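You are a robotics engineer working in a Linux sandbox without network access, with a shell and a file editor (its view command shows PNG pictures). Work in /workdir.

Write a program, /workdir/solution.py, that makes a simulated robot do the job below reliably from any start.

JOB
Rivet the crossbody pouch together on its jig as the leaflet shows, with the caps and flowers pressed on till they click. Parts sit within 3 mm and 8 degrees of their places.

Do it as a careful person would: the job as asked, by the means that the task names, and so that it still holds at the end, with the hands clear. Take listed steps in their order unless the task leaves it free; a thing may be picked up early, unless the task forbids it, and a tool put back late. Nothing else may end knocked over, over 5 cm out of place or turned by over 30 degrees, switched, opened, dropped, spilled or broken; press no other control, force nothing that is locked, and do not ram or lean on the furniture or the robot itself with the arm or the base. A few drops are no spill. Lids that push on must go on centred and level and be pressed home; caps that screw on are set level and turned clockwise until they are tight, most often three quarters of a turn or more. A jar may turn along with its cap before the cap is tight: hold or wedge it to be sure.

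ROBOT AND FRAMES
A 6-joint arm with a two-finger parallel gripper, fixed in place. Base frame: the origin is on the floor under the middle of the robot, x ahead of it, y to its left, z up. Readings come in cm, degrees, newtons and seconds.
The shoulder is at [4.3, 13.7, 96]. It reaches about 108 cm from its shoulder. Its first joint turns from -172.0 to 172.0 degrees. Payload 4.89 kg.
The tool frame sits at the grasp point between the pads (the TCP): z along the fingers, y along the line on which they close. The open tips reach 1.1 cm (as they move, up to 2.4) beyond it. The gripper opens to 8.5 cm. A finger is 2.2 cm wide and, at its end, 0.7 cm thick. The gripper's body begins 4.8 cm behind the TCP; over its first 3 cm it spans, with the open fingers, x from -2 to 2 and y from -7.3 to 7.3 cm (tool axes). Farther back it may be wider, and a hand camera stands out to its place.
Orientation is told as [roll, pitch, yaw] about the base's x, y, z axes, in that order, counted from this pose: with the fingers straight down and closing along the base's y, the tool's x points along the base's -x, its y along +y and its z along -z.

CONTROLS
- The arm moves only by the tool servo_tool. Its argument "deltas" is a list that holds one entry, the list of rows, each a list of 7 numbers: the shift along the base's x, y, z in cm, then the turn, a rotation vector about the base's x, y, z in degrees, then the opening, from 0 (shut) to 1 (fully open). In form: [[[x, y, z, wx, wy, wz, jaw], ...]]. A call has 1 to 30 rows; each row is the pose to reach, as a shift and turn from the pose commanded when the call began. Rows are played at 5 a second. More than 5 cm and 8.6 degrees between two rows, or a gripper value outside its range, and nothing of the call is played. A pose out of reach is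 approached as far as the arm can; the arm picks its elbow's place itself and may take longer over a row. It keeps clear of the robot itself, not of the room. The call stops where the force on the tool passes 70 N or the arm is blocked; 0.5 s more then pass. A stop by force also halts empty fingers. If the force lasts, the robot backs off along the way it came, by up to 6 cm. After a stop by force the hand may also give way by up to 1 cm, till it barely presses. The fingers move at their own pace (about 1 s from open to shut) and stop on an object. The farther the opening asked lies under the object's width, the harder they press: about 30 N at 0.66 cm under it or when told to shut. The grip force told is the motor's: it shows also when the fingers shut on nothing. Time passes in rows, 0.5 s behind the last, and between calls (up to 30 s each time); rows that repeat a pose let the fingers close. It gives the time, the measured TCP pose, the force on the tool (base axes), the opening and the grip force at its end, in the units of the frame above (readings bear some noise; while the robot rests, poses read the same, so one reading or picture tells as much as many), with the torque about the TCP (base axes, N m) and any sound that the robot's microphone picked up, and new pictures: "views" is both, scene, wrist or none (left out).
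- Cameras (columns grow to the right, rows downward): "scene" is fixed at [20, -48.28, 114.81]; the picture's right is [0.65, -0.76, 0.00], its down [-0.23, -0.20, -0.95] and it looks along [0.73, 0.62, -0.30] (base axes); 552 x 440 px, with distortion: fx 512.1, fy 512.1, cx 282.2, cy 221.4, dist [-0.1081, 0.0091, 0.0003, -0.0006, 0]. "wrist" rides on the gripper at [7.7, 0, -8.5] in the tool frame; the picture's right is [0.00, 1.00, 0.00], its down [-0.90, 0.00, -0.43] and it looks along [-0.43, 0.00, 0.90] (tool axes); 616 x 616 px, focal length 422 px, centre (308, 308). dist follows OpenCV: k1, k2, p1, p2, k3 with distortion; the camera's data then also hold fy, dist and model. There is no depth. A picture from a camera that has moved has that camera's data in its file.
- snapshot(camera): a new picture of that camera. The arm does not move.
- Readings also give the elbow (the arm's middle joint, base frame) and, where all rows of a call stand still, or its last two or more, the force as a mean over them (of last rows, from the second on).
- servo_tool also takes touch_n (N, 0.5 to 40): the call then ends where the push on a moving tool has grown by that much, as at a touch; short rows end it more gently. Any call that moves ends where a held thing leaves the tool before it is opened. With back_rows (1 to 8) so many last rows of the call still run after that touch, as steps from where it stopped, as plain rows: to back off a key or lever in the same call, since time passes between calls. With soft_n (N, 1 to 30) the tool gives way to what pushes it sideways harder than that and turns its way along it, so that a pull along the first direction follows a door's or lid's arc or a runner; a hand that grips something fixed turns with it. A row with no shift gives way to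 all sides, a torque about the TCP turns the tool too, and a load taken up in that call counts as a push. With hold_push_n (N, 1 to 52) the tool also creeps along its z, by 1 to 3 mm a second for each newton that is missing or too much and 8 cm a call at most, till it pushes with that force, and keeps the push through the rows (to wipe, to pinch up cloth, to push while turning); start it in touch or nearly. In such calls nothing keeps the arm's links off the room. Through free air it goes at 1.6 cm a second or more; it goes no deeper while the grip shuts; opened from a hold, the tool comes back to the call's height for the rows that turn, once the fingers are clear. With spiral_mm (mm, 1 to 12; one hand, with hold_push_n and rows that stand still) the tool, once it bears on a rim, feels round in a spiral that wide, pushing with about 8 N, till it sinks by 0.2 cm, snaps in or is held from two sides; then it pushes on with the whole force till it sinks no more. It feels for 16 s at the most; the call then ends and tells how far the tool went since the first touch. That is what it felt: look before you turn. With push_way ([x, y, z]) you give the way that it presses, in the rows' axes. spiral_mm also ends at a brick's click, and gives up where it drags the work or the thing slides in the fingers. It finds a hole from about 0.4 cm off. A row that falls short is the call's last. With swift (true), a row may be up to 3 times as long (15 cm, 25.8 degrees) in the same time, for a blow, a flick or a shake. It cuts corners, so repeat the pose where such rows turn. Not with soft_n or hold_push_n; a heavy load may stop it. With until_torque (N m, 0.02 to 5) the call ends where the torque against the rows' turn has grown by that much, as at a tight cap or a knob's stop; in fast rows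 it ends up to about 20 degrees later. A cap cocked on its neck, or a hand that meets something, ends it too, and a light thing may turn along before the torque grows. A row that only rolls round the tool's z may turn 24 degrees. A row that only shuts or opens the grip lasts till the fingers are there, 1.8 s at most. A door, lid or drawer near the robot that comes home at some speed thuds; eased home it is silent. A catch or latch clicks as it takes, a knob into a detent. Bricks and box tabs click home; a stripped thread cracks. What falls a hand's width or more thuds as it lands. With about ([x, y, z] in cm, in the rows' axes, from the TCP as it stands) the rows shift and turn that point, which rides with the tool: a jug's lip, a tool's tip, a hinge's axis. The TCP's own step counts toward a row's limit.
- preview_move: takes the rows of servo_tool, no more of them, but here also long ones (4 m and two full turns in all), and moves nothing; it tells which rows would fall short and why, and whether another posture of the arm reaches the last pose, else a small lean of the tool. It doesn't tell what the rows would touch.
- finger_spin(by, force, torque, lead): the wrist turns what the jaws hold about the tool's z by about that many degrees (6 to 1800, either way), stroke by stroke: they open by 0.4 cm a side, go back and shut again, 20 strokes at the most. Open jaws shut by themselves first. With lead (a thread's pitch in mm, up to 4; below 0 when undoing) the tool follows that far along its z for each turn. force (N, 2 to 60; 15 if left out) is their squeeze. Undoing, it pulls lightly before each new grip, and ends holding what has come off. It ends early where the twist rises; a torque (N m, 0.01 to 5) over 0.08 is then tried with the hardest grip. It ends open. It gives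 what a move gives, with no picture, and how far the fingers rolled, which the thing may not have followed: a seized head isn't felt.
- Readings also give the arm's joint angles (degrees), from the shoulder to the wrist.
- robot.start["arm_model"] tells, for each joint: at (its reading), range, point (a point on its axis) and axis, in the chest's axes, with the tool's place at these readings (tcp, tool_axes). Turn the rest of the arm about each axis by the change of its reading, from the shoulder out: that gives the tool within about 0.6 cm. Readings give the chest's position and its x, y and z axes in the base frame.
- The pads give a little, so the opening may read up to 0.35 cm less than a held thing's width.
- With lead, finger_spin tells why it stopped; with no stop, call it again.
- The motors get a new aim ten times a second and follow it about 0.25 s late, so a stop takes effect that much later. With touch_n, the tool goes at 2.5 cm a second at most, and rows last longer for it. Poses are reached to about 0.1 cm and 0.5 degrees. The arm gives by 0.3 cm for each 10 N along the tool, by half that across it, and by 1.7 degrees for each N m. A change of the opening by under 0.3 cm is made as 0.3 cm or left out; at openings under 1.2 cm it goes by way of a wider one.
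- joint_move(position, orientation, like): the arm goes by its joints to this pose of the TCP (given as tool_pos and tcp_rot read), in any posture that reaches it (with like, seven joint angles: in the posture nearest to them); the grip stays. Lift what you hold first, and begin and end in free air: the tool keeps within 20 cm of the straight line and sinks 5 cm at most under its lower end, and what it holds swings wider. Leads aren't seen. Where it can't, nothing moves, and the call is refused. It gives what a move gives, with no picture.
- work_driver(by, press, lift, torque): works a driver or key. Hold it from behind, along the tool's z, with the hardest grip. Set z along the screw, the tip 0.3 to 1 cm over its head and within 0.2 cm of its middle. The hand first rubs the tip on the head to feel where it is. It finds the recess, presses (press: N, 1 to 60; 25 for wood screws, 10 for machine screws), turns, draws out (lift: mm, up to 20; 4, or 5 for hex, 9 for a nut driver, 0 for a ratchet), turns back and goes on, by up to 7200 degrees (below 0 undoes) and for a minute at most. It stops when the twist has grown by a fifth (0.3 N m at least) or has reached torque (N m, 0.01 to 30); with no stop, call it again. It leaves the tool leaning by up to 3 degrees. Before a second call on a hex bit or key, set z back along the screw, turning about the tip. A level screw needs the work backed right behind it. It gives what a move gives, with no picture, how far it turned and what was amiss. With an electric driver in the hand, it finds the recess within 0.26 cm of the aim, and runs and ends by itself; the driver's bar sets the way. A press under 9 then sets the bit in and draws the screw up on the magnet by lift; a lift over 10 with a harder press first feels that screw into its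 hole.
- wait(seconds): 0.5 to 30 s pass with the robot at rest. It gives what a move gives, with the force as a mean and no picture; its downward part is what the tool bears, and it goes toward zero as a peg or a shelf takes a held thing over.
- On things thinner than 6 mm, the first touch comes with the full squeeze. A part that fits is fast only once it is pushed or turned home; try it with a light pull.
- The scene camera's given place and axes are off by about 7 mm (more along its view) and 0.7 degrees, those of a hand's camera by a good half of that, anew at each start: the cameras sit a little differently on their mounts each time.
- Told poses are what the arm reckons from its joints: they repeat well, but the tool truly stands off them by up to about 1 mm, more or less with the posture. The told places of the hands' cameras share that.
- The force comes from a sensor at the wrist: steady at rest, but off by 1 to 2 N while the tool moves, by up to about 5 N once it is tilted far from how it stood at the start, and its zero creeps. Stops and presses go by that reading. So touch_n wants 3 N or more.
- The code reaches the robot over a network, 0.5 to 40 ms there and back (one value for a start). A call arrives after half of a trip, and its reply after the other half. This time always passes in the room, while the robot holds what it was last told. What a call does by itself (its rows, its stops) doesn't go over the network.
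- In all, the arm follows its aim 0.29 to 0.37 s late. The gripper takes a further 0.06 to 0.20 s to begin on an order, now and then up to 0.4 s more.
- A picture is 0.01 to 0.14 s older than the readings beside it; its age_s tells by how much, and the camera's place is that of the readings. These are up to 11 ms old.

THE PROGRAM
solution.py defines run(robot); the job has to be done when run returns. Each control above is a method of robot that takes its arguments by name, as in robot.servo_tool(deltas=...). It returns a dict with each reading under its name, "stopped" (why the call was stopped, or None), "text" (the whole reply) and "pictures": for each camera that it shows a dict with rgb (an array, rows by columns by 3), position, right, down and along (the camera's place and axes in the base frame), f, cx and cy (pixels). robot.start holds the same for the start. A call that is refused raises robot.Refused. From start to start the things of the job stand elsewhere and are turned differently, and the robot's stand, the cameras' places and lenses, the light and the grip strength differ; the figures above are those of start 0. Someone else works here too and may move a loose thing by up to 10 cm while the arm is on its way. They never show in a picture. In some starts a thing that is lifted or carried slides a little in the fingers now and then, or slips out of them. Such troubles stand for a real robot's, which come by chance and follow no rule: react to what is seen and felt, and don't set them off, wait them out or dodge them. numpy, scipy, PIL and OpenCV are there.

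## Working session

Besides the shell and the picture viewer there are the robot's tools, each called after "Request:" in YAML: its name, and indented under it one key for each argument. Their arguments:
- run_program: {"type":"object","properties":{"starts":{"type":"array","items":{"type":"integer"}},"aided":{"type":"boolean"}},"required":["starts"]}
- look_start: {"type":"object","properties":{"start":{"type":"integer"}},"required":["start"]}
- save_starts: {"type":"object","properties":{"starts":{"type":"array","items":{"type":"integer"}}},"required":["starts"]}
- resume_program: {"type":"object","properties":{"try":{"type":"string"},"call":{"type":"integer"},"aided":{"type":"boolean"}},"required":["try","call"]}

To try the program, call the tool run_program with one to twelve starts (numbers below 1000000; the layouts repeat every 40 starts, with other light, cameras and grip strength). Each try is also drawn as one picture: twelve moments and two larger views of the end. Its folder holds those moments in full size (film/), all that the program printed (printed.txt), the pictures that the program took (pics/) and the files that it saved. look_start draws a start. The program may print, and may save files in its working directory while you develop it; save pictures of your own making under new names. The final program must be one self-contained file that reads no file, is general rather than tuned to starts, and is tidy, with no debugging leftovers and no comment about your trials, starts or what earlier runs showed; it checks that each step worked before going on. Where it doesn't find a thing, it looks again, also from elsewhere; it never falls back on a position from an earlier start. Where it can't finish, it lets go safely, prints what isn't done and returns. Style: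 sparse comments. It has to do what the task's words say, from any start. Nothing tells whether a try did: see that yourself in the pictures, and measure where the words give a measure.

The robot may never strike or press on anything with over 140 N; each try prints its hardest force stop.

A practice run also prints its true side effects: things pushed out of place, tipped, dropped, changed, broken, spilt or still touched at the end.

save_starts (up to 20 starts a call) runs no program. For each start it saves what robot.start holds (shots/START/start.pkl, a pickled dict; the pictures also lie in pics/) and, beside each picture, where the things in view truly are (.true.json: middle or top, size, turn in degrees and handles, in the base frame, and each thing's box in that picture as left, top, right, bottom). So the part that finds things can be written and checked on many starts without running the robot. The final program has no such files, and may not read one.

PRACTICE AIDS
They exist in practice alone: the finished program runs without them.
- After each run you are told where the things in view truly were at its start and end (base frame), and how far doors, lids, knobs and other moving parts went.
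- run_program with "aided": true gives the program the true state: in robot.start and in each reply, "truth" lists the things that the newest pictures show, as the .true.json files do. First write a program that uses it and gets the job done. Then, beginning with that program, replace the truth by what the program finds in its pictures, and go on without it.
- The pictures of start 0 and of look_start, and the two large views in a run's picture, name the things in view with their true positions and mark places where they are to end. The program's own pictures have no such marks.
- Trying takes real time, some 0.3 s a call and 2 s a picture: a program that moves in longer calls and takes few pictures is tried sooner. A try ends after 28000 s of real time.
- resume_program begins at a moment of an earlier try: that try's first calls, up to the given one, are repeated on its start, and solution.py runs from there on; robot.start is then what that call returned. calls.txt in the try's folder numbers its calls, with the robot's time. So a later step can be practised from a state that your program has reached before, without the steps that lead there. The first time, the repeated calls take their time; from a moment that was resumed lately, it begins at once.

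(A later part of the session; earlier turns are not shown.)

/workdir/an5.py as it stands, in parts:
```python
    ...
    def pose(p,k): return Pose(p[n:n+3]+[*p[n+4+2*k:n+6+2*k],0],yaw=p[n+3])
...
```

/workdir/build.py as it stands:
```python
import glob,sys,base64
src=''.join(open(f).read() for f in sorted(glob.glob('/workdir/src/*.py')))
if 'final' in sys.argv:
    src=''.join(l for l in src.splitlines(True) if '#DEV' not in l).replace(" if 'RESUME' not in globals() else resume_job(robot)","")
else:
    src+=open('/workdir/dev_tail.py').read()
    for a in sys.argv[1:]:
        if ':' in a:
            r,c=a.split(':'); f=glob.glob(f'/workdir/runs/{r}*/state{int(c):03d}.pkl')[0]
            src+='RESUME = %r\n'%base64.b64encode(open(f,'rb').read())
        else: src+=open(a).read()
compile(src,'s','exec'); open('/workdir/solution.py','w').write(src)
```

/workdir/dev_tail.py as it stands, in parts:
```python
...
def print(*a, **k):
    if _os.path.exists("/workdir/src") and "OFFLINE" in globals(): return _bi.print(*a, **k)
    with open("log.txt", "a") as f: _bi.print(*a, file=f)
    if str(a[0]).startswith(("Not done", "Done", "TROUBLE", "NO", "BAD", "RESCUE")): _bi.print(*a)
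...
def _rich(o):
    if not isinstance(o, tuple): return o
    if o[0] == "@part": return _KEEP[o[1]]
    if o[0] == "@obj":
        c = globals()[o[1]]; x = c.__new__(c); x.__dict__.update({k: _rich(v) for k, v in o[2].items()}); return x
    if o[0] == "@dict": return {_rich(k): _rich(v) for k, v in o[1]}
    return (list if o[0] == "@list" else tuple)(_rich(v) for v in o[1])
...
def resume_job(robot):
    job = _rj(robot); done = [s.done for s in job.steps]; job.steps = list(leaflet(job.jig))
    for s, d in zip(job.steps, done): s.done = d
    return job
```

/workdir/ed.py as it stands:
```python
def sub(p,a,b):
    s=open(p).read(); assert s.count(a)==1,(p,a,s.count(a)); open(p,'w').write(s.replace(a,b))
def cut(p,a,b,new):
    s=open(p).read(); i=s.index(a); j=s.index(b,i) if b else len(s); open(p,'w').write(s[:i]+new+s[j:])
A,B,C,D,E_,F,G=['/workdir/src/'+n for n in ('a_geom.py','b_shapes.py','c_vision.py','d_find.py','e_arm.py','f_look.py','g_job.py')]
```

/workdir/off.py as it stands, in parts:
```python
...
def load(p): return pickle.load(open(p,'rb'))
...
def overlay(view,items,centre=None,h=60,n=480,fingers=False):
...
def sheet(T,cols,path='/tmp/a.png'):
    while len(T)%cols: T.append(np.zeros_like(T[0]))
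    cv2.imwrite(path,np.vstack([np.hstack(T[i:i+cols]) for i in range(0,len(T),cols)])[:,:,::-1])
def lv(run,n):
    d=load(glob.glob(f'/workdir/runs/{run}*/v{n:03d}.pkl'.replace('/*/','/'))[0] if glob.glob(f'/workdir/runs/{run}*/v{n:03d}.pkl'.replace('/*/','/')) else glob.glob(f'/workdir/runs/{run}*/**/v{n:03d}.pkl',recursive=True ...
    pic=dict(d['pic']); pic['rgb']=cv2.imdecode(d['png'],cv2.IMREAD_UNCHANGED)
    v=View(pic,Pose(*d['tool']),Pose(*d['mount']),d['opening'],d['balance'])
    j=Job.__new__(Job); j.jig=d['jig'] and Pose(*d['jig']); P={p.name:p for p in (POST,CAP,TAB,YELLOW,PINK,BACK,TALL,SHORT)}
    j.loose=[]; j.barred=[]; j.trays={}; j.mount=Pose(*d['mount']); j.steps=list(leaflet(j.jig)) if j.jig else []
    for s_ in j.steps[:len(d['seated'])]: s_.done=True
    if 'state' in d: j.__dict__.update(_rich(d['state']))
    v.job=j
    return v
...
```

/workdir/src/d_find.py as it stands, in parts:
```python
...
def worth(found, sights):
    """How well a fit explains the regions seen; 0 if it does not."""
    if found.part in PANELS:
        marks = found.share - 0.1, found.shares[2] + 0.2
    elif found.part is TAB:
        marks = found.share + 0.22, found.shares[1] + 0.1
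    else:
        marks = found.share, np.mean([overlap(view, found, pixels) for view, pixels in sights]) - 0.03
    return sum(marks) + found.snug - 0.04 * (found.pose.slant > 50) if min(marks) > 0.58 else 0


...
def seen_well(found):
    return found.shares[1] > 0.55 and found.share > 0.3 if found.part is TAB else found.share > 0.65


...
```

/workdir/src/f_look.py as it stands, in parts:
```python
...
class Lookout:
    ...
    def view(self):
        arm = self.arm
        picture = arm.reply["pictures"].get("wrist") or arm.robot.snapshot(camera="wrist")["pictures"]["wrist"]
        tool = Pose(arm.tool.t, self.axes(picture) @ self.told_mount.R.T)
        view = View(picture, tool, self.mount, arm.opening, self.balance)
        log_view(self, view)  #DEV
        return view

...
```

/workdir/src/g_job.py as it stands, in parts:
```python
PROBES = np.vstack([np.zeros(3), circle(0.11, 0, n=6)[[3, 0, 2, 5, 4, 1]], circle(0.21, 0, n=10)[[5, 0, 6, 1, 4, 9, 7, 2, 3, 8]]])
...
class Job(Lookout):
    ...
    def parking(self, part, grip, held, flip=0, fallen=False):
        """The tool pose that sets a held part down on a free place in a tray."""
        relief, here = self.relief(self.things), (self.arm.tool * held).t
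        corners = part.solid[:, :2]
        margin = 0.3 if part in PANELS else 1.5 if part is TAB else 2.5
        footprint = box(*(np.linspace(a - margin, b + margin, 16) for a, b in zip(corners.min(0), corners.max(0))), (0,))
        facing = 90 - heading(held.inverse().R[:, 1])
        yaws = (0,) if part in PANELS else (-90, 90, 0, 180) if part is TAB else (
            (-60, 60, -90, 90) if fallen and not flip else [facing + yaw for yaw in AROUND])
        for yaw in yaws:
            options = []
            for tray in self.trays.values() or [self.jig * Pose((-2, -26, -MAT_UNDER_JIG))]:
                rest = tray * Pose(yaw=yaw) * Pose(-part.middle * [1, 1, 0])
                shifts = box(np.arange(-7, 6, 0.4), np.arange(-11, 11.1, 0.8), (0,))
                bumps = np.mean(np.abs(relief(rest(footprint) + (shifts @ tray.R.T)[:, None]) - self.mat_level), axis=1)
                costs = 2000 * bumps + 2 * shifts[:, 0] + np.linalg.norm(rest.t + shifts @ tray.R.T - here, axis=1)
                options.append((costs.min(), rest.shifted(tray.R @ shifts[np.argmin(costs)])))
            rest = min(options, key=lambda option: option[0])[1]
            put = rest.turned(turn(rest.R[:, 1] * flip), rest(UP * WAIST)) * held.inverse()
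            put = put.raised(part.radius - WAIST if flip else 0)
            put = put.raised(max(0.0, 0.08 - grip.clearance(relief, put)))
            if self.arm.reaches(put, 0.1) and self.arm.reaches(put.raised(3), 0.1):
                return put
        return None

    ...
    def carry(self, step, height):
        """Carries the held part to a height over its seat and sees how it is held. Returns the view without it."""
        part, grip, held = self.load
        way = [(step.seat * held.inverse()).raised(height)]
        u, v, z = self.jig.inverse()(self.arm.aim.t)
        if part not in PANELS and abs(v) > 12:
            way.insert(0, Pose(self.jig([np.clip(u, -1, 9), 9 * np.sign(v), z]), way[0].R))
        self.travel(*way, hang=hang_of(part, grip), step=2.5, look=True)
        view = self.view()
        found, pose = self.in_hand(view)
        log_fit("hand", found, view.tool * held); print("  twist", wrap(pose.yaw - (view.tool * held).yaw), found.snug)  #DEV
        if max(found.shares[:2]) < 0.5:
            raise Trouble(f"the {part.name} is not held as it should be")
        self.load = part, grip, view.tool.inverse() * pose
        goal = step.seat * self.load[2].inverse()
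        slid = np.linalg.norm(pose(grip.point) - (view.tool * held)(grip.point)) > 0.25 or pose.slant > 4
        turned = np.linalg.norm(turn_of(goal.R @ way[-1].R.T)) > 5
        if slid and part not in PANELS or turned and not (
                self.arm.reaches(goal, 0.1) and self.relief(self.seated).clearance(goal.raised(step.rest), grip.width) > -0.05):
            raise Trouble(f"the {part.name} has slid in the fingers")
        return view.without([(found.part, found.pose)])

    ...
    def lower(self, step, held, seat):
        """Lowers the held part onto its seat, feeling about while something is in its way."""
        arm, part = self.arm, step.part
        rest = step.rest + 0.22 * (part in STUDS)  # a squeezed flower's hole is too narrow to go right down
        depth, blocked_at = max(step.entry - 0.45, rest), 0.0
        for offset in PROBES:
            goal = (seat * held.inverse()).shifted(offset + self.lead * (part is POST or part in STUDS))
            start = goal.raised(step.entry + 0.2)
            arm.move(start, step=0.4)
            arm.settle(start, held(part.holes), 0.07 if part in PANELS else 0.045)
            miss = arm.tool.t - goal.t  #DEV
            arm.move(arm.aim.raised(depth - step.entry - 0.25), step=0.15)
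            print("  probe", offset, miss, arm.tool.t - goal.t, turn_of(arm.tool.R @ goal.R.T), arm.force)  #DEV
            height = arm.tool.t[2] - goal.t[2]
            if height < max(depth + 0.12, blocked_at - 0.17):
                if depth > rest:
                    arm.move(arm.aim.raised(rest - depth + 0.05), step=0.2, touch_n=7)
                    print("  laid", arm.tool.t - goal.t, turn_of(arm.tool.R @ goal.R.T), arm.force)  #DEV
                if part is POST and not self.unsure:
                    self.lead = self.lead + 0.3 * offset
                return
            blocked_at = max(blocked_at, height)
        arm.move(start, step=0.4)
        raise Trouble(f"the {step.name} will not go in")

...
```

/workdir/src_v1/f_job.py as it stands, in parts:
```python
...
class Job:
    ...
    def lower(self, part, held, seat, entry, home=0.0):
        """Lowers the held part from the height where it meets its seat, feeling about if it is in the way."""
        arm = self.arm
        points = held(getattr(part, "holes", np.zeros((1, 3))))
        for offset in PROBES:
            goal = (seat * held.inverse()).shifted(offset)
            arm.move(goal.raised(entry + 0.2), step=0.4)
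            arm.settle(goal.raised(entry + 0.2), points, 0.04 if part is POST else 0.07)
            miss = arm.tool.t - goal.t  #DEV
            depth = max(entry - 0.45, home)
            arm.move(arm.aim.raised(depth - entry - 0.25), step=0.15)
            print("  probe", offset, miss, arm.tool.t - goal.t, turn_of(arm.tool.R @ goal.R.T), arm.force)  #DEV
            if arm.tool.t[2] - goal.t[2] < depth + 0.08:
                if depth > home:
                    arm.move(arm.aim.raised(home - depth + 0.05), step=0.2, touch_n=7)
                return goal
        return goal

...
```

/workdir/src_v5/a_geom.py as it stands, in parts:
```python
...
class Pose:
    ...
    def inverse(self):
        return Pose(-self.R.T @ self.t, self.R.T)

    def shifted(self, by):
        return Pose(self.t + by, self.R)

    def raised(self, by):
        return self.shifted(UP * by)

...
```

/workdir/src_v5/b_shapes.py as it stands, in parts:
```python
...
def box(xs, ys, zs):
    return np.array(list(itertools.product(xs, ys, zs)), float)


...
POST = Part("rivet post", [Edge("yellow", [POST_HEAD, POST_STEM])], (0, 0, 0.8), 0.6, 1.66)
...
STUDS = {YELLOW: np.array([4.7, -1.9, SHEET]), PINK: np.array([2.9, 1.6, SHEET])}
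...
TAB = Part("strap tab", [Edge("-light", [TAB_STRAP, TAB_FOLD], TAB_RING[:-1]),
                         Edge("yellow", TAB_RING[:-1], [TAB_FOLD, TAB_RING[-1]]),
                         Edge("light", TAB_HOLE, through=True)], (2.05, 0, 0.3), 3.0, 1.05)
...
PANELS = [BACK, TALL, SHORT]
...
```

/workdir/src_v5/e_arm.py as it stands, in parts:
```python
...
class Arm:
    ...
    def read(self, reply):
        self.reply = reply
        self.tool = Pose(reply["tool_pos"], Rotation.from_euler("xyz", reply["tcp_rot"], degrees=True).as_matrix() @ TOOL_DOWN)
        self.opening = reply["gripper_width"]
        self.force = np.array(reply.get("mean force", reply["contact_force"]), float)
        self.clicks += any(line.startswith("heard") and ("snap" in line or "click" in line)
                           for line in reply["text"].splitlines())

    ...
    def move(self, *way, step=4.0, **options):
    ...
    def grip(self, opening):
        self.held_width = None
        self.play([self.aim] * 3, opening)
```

View /tmp/a.png

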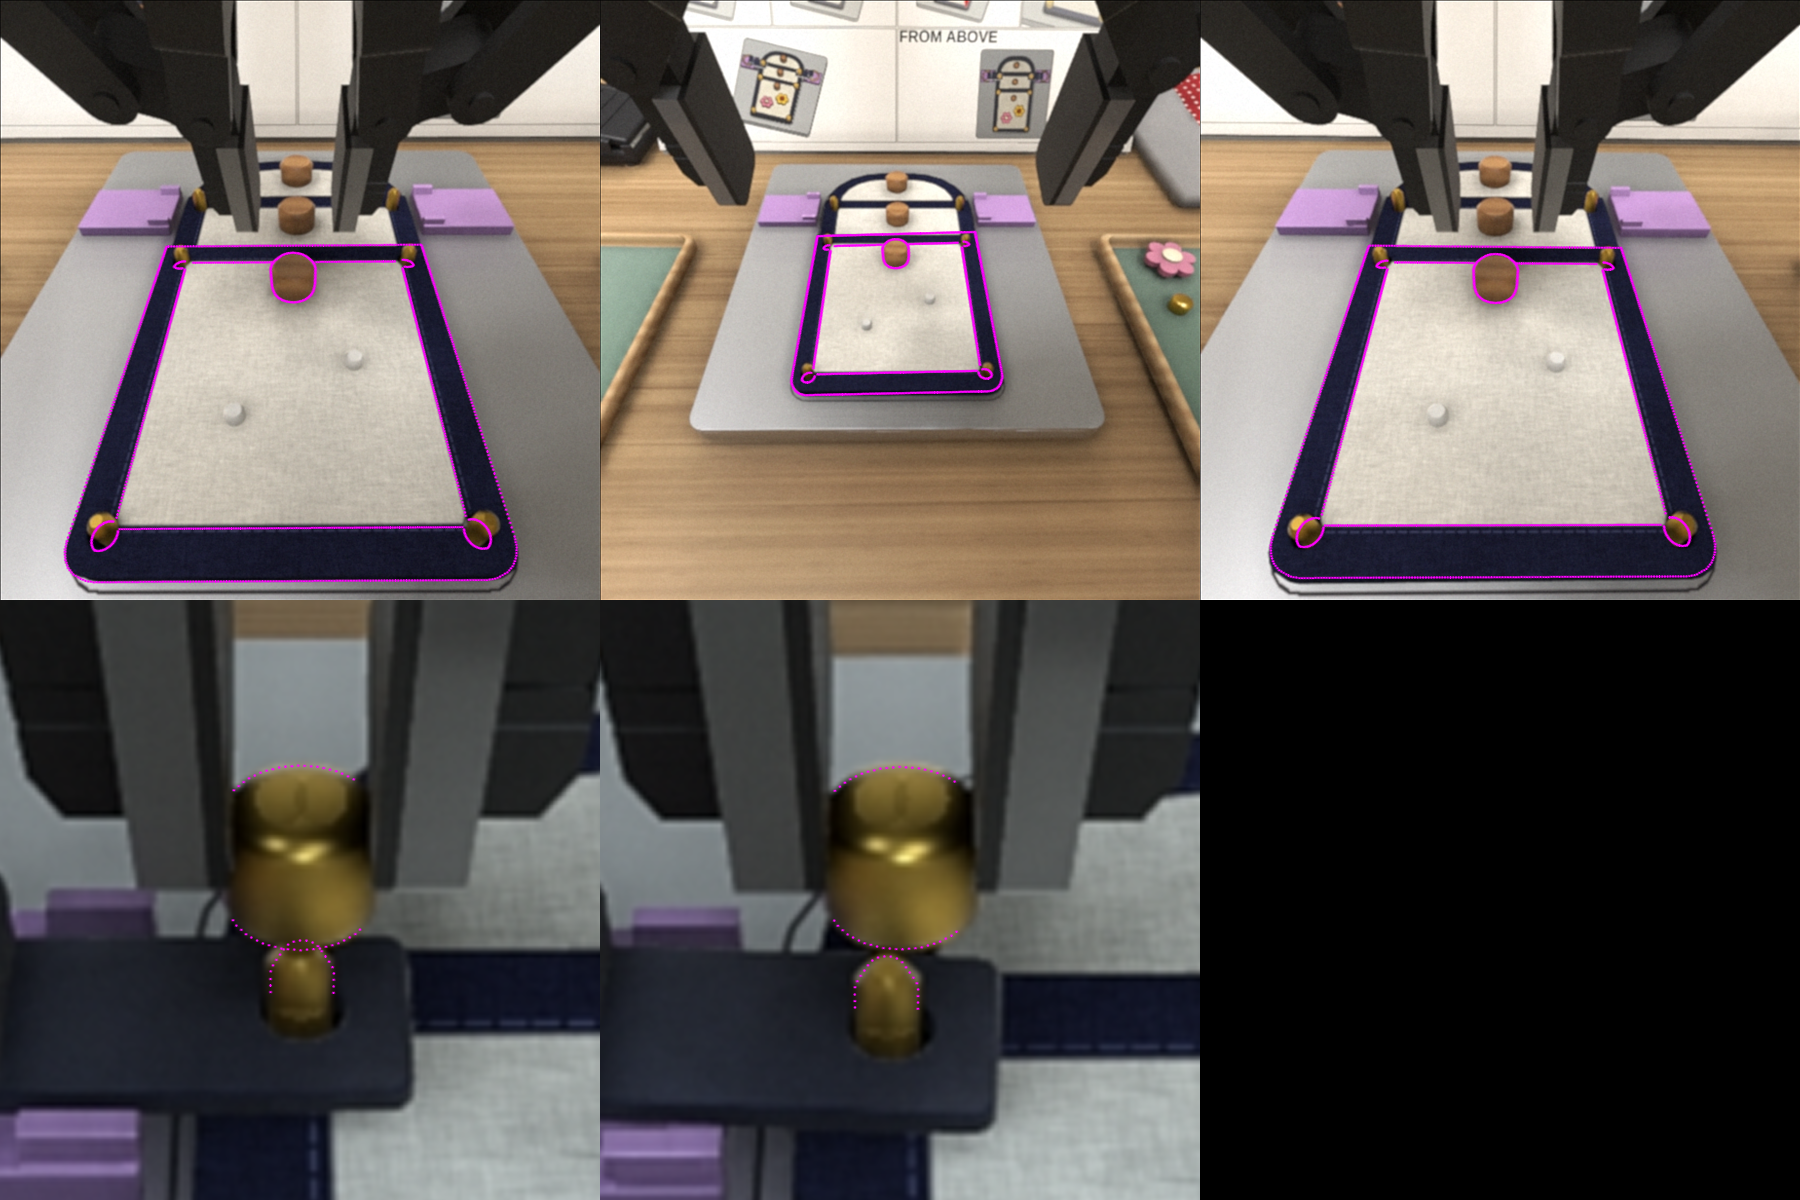

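```bash
cd /workdir && cat > v.py <<'E'
import glob,re,numpy as np,collections
S=collections.defaultdict(list); D=collections.defaultdict(list)
for f in sorted(glob.glob('runs/02[2-6]_start*/log.txt')+glob.glob('runs/032_start*/log.txt')):
    for l in open(f):
        m=re.match(r'(hand|after|close) v(\d+) (.*?) \[(.*?)\] d \[(.*?)\] \[(.*?)\] \[(.*?)\]',l)
        if m:
            S[m[1],m[3]].append(np.array(m[7].split(),float)); D[m[1],m[3]].append(np.linalg.norm(np.array(m[5].split(),float)))
np.set_printoptions(precision=2,suppress=True,linewidth=200)
for k in sorted(S):
    a=np.array(S[k])
    if 'pocket' in k[1] or 'panel' in k[1]: print(k,len(a),[np.sort(a[:,i])[:4] for i in range(3)])
    elif k[0]=='hand': print(k,len(a),np.sort(D[k])[-8:], np.median(D[k]))
E
python v.py; grep -n "RESCUE\|TROUBLE\|EXAMINED\|^grip\|  ! " runs/032_start81/log.txt | sed -n 2,26p | cut -c1-190
```

```text
('after', 'back panel') 38 [array([0.69, 0.81, 0.88, 0.88]), array([0.6 , 0.61, 0.61, 0.64]), array([0.54, 0.63, 0.64, 0.66])]
('after', 'short pocket') 40 [array([0.57, 0.77, 1.  , 1.  ]), array([0.62, 0.62, 0.62, 0.62]), array([0.65, 0.7 , 0.72, 0.76])]
('after', 'tall pocket') 38 [array([0.88, 0.92, 0.96, 1.  ]), array([0.64, 0.64, 0.7 , 0.71]), array([0.81, 0.85, 0.89, 0.91])]
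('close', 'back panel') 38 [array([0.83, 0.9 , 0.96, 0.97]), array([0.62, 0.96, 0.96, 0.96]), array([0.58, 0.62, 0.63, 0.64])]
('close', 'short pocket') 40 [array([0.67, 0.92, 1.  , 1.  ]), array([0.92, 0.94, 0.94, 0.95]), array([0.63, 0.64, 0.65, 0.65])]
('close', 'tall pocket') 40 [array([1., 1., 1., 1.]), array([0.88, 1.  , 1.  , 1.  ]), array([0.74, 0.79, 0.8 , 0.81])]
('hand', 'back panel') 38 [array([0.75, 0.86, 0.9 , 0.91]), array([0.59, 0.66, 0.81, 0.82]), array([0.06, 0.41, 0.42, 0.44])]
('hand', 'pink flower') 49 [0.07 0.07 0.07 0.08 0.09 0.09 0.11 0.12] 0.03741657386773942
('hand', 'rivet cap') 223 [0.09 0.09 0.09 0.1  0.1  0.11 0.12 0.18] 0.04123105625617661
('hand', 'rivet post') 228 [0.09 0.09 0.09 0.09 0.09 0.1  0.1  0.13] 0.04123105625617661
('hand', 'short pocket') 40 [array([0.17, 1.  , 1.  , 1.  ]), array([0.13, 0.55, 0.56, 0.56]), array([0.49, 0.5 , 0.51, 0.51])]
('hand', 'strap tab') 76 [0.07 0.08 0.08 0.08 0.08 0.09 0.09 0.09] 0.0458257569495584
('hand', 'tall pocket') 39 [array([0.09, 1.  , 1.  , 1.  ]), array([0.06, 0.95, 0.98, 0.98]), array([0.29, 0.34, 0.38, 0.39])]
('hand', 'yellow flower') 42 [0.08 0.09 0.09 0.09 0.1  0.1  0.11 0.17] 0.05477225575051661
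17:grip rivet post 0.48 27.9 [-0.02 -0.    0.02] [1.21 0.87 0.63] 101.9
18:   ! 52.2 ['stopped in row 8: the held thing left the tool; the commanded pose is now the measured one'] [1.4 0.5 0.2]
19:TROUBLE post 2 the part left the fingers v12 [ 2.35 -7.93  5.31] 0.0
21:EXAMINED v16 rivet post [ -0.48 -13.16  -0.88] [('rivet post', array([ -0.72, -12.43,  -0.88]), 69, 115, 2.02)]
24:RESCUE rivet post 1.2 0.0 -180 18.0 0 to [ -0.37 -20.05   1.85]
25:   ! 79.0 ['stopped in row 3: the held thing left the tool; the commanded pose is now the measured one'] [-0.01  0.98  5.22]
26:grip rivet post 0.0 22.9 [0.09 0.13 0.57] [-0.01  0.98  5.22] 93.9
27:TROUBLE post 2 the fingers missed the rivet post v17 [ -0.76 -11.63   1.82] 2.21
29:EXAMINED v21 rivet post [  0.27 -13.04  -0.88] [('rivet post', array([  0.11, -12.54,  -0.77]), 106, -63, 2.05)]
32:RESCUE rivet post 1.2 0.0 -180 18.0 0 to [ -0.17 -20.4    1.85]
33:grip rivet post 1.13 31.1 [ 0.01  0.   -0.02] [0.78 0.1  1.42] 96.5
34:   ! 109.3 ['stopped in row 3: the held thing left the tool; the commanded pose is now the measured one'] [ 0.7 -0.1  0.5]
35:TROUBLE post 2 the part left the fingers v22 [ -0.38 -11.56   2.47] 0.0
37:EXAMINED v26 rivet post [  0.44 -13.13  -0.88] [('rivet post', array([  0.44, -12.48,  -0.78]), 106, -82, 2.18)]
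40:RESCUE rivet post 1.2 0.0 -180 18.0 0 to [ -0.4  -20.01   1.85]
41:grip rivet post 1.15 30.9 [ 0.01  0.02 -0.04] [ 0.69 -0.61  0.29] 90.6
43:EXAMINED v31 rivet post [ -1.07 -19.03  -0.38] [('rivet post', array([ -0.67, -19.61,  -0.26]), 106, 120, 2.38)]
45:RESCUE rivet post 1.18 0.0 180 -52 97 to [ -2.8  -20.92   1.67]
46:grip rivet post 1.15 31.2 [0.03 0.02 0.01] [1.44 0.09 2.32] 104.5
48:EXAMINED v35 rivet post [ -1.03 -21.04  -0.08] [('rivet post', array([ -1.02, -21.01,  -0.91]), 0, 0, 2.76)]
53:grip rivet post 0.48 27.5 [-0.01 -0.05  0.04] [1.23 0.67 0.63] 102.4
63:grip rivet post 0.48 28.4 [ 0.01  0.03 -0.02] [1.18 0.43 0.9 ] 111.0
73:grip rivet post 0.48 27.9 [-0.05 -0.05 -0.05] [1.05 0.57 0.54] 109.3
83:grip rivet post 0.48 28.1 [ 0.01  0.06 -0.01] [1.28 0.61 0.64] 99.7
93:grip rivet post 0.48 27.9 [-0.01  0.01 -0.06] [1.24 0.91 0.71] 107.2
```

```bash
cd /workdir && cat > v.py <<'E'
from off import *
T=[]
for last in (16,21,26):
    st=lv('032_start81',last+1).job
    for n in (last-2,last-1,last):
        v=lv('032_start81',n); j=v.job
        fs=[f for f in (st.loose) if f.examined and f.part is POST]
        L=open('runs/032_start81/log.txt').read()
        import glob
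        sf=sorted(glob.glob('runs/032_start81/state*.pkl'))
        for s in sf:
            d=load(s)
            if d['n']==last: fs=[f for f in _rich(d['state'])['loose'] if f.examined]
        T.append(overlay(v,[(f.part.edges,f.pose) for f in fs],fs[0].place,60,400))
sheet(T,3)
E
python v.py
```

```text
(no output)
```

View /tmp/a.png

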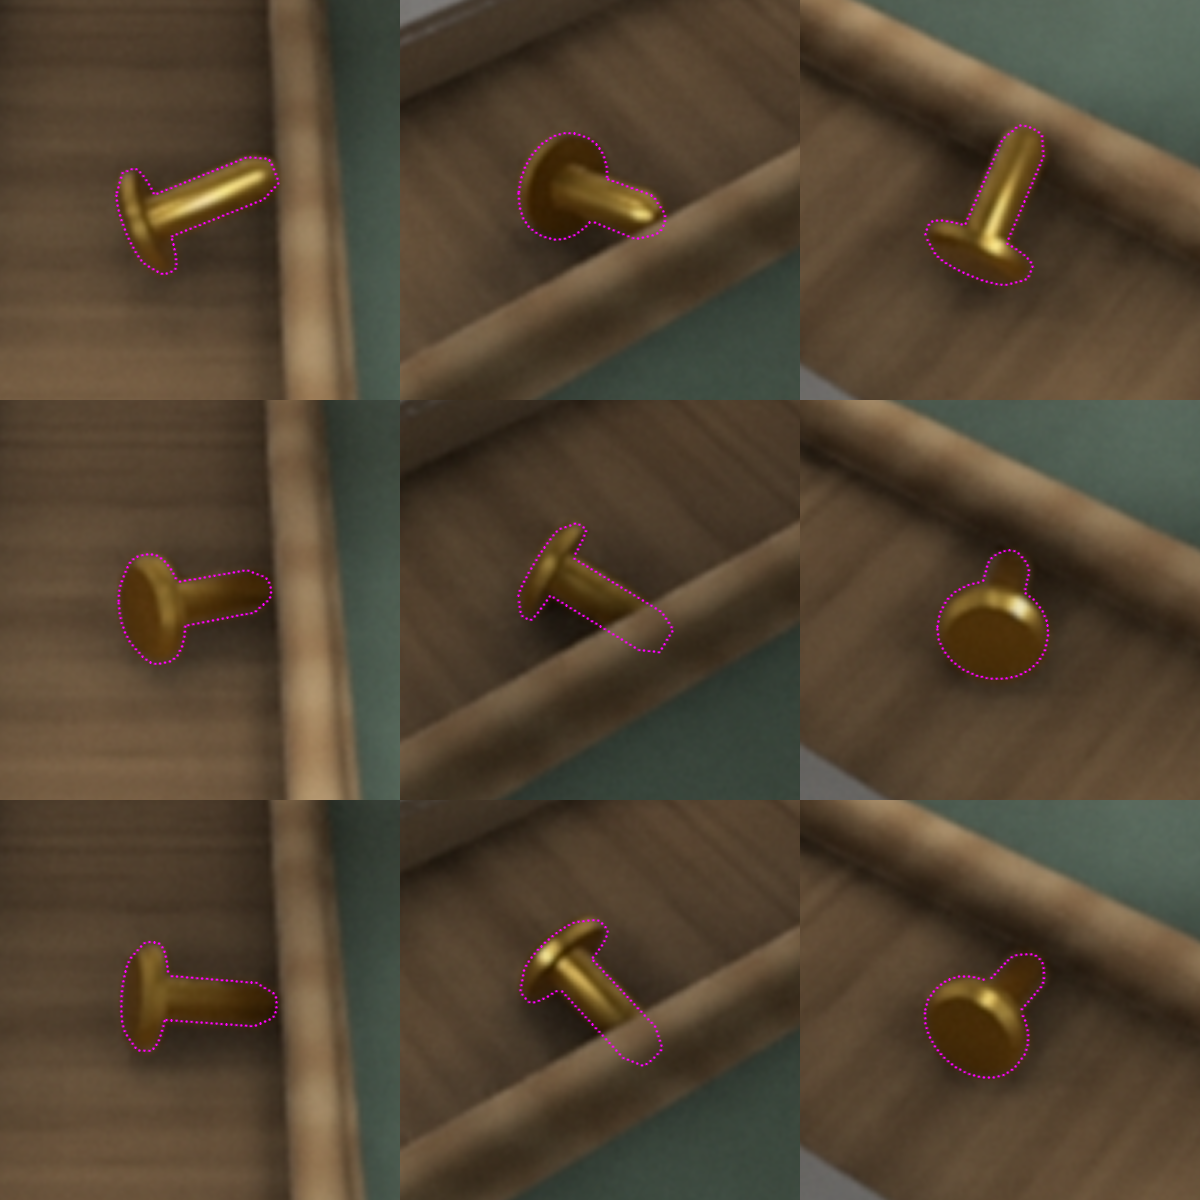

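```bash
cd /workdir && cat > e.py <<'E'
from ed import *
sub(D,'''    return found.shares[1] > 0.55 and found.share > 0.3 if found.part is TAB else found.share > 0.65
''','''    if found.part in PANELS:
        return max(found.shares[:2]) > 0.65 and found.shares[2] > 0.3
    return found.shares[1] > 0.55 and found.share > 0.3 if found.part is TAB else found.share > 0.65
''')
sub(G,'''        slid = np.linalg.norm(pose(grip.point) - (view.tool * held)(grip.point)) > 0.25 or pose.slant > 4
''','''        shift = np.linalg.norm(pose(grip.point) - (view.tool * held)(grip.point))
        slid = shift > (0.25 if part in STUDS else 0.15) or pose.slant > 4
''')
sub(G,'''        depth, blocked_at = max(step.entry - 0.45, rest), 0.0
        for offset in PROBES:
            goal = (seat * held.inverse()).shifted(offset + self.lead * (part is POST or part in STUDS))
            start = goal.raised(step.entry + 0.2)
''','''        blocked_at = 0.0
        for offset in PROBES:
            entry = max(step.entry, blocked_at)
            goal = (seat * held.inverse()).shifted(offset + self.lead * (part is POST or part in STUDS))
            start, depth = goal.raised(entry + 0.2), max(entry - 0.45, rest)
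''')
sub(G,"arm.move(arm.aim.raised(depth - step.entry - 0.25), step=0.15)","arm.move(arm.aim.raised(depth - entry - 0.25), step=0.15)")
sub(G,'''        footprint = box(*(np.linspace(a - margin, b + margin, 16) for a, b in zip(corners.min(0), corners.max(0))), (0,))
''','''        footprint = np.vstack([box(*np.linspace(corners.min(0) - room, corners.max(0) + room, count).T, (0,))
                               for room, count in ((margin, 16), (margin + 3, 6 if part in PANELS else 0)) if count])
''')
E
python e.py; python build.py 032_start82:128; cat chk.py
```

```text
import sys,glob,re
for pat in sys.argv[1:]:
  for f in sorted(glob.glob(f'runs/{pat}*/log.txt')):
    L=open(f).read().splitlines()
    ev=[re.sub(' +',' ',l.replace('array','').replace('rivet ',''))[:150] for l in L if l.startswith(('TROUBLE','EXAM','RESCUE','BAD','NO','Not'))]
    more=sum(l.startswith('  probe') and '[0. 0. 0.]' not in l[:20] for l in L)
    print(f.split('/')[1],'snaps',sum('heard: snap' in l for l in L),'extra probes',more,'flowers',[' '.join(l.split()[3:5]) for l in L if re.match('grip .* flower',l)])
    for e in ev: print('   ',e)
```

```bash
cd /workdir && sed -i 's/    job = _rj(robot); done =/    job = _rj(robot); job.__dict__.setdefault("awkward", []); done =/' dev_tail.py && sed -i 's/j.loose=\[\]; j.barred=\[\];/j.loose=[]; j.barred=[]; j.awkward=[];/' off.py && python build.py 032_start82:128
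```

```text
(no output)
```

Request:
resume_program:
  try: "032_start82"
  call: 128

```text
start 82: the program ran to its end; ended at 960 s after 306 calls; force stops 0; side effects: none; picture: runs/034_start82/film.png
truly, at the start (base frame, cm): rivet post middle [70.4, -3.8, 76.3], turned -93.0 degrees; rivet post middle [70.1, -8.0, 76.3], turned -93.0 degrees; rivet post middle [69.9, -12.1, 76.3], turned -93.0 degrees; rivet post middle [74.5, -4.0, 76.3], turned -93.0 degrees; rivet post middle [74.3, -8.2, 76.3], turned -93.0 degrees; rivet post middle [74.1, -12.4, 76.3], turned -93.0 degrees; back panel middle [78.0, 46.7, 76.2], turned -89.0 degrees; tall pocket middle [77.9, 32.7, 76.2], turned -89.0 degrees; short pocket middle [81.0, -23.7, 76.2], turned -93.0 degrees; strap tab middle [70.5, -19.2, 76.0], turned -93.0 degrees; strap tab middle [70.1, -26.2, 76.0], turned -93.0 degrees; rivet cap middle [78.7, -4.2, 76.0], turned -93.0 degrees; rivet cap middle [78.5, -8.4, 76.0], turned -93.0 degrees; rivet cap middle [78.3, -12.6, 76.0], turned -93.0 degrees; rivet cap middle [82.9, -4.5, 76.0], turned -93.0 degrees; rivet cap middle [82.7, -8.7, 76.0], turned -93.0 degrees
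truly, at the end (base frame, cm): rivet post middle [84.8, 15.9, 77.0], turned -93.0 degrees; rivet post middle [84.8, 7.1, 77.0], turned -115.0 degrees; rivet post middle [88.8, 15.8, 77.0], turned -102.0 degrees; rivet post middle [88.8, 7.1, 77.0], turned -95.0 degrees; back panel middle [83.9, 11.4, 77.1], turned -90.0 degrees; tall pocket middle [82.0, 11.5, 77.3], turned -90.0 degrees; short pocket middle [89.0, 22.0, 77.5], turned -112.0 degrees; strap tab middle [88.6, 17.9, 78.1], turned 91.0 degrees; strap tab middle [70.1, -26.2, 76.0], turned -93.0 degrees; rivet cap middle [78.7, -4.2, 76.0], turned -93.0 degrees; rivet cap middle [78.5, -8.4, 76.0], turned -93.0 degrees; rivet cap middle [78.3, -12.6, 76.0], turned -93.0 degrees; rivet cap middle [82.9, -4.5, 76.0], turned -93.0 degrees; rivet cap middle [82.7, -8.7, 76.0], turned -93.0 degrees; rivet cap middle [82.5, -12.9, 76.0], turned -93.0 degrees; felt flower middle [86.6, -5.5, 76.1], turned -93.0 degrees
truly, parts that move: sewing pedal turns from 0 (shut) to 11 (open) degrees: -0 at the start, -0 to -0 on the way, -0 at the end
BAD v55 strap tab [ 0.23 -0.09  0.14] 3.8477059627269194 -3.695623351535403 [0.22 0.75]
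BAD v56 strap tab [ 0.33 -0.02  0.16] 4.19358517485505 -2.0637509232913374 [0.28 0.71]
RESCUE strap tab 1.05 0.0 -90 18.0 0 to [-3.48 17.85  2.02]
TROUBLE left tab the left tab will not go in v68 [13.46  7.07  4.59] 1.12
TROUBLE left tab the left tab will not go in v75 [13.47  7.09  4.57] 1.12
RESCUE strap tab 1.05 0.0 90 18.0 0 to [-3.77 17.87  2.02]
TROUBLE left tab the left tab will not go in v87 [13.47  7.11  4.52] 1.12
TROUBLE left tab the part left the fingers v87 [ 6.29 11.45  5.57] 0.0
RESCUE strap tab 1.05 0.0 -90 18.0 0 to [-3.88 17.87  2.02]
TROUBLE left tab something is in the fingers' way v92 [4.45 8.61 3.11] 1.49
RESCUE strap tab 1.05 0.0 90 18.0 0 to [-4.17 17.89  2.02]
BAD v105 strap tab [ 0.33 -0.03 -0.13] 1.3287261428799853 -0.8226154825939318 [0.25 0.71]
BAD v106 strap tab [ 0.01 -0.17  0.66] 4.0068696365257015 0.854689205780403 [0.41 0.98]
Not done: left tab, right tab, cap 1, cap 2, cap 3, cap 4, cap 5, cap 6, yellow flower, pink flower (the left tab would not go into its place).
```

```bash
cd /workdir && python build.py
```

```text
(no output)
```

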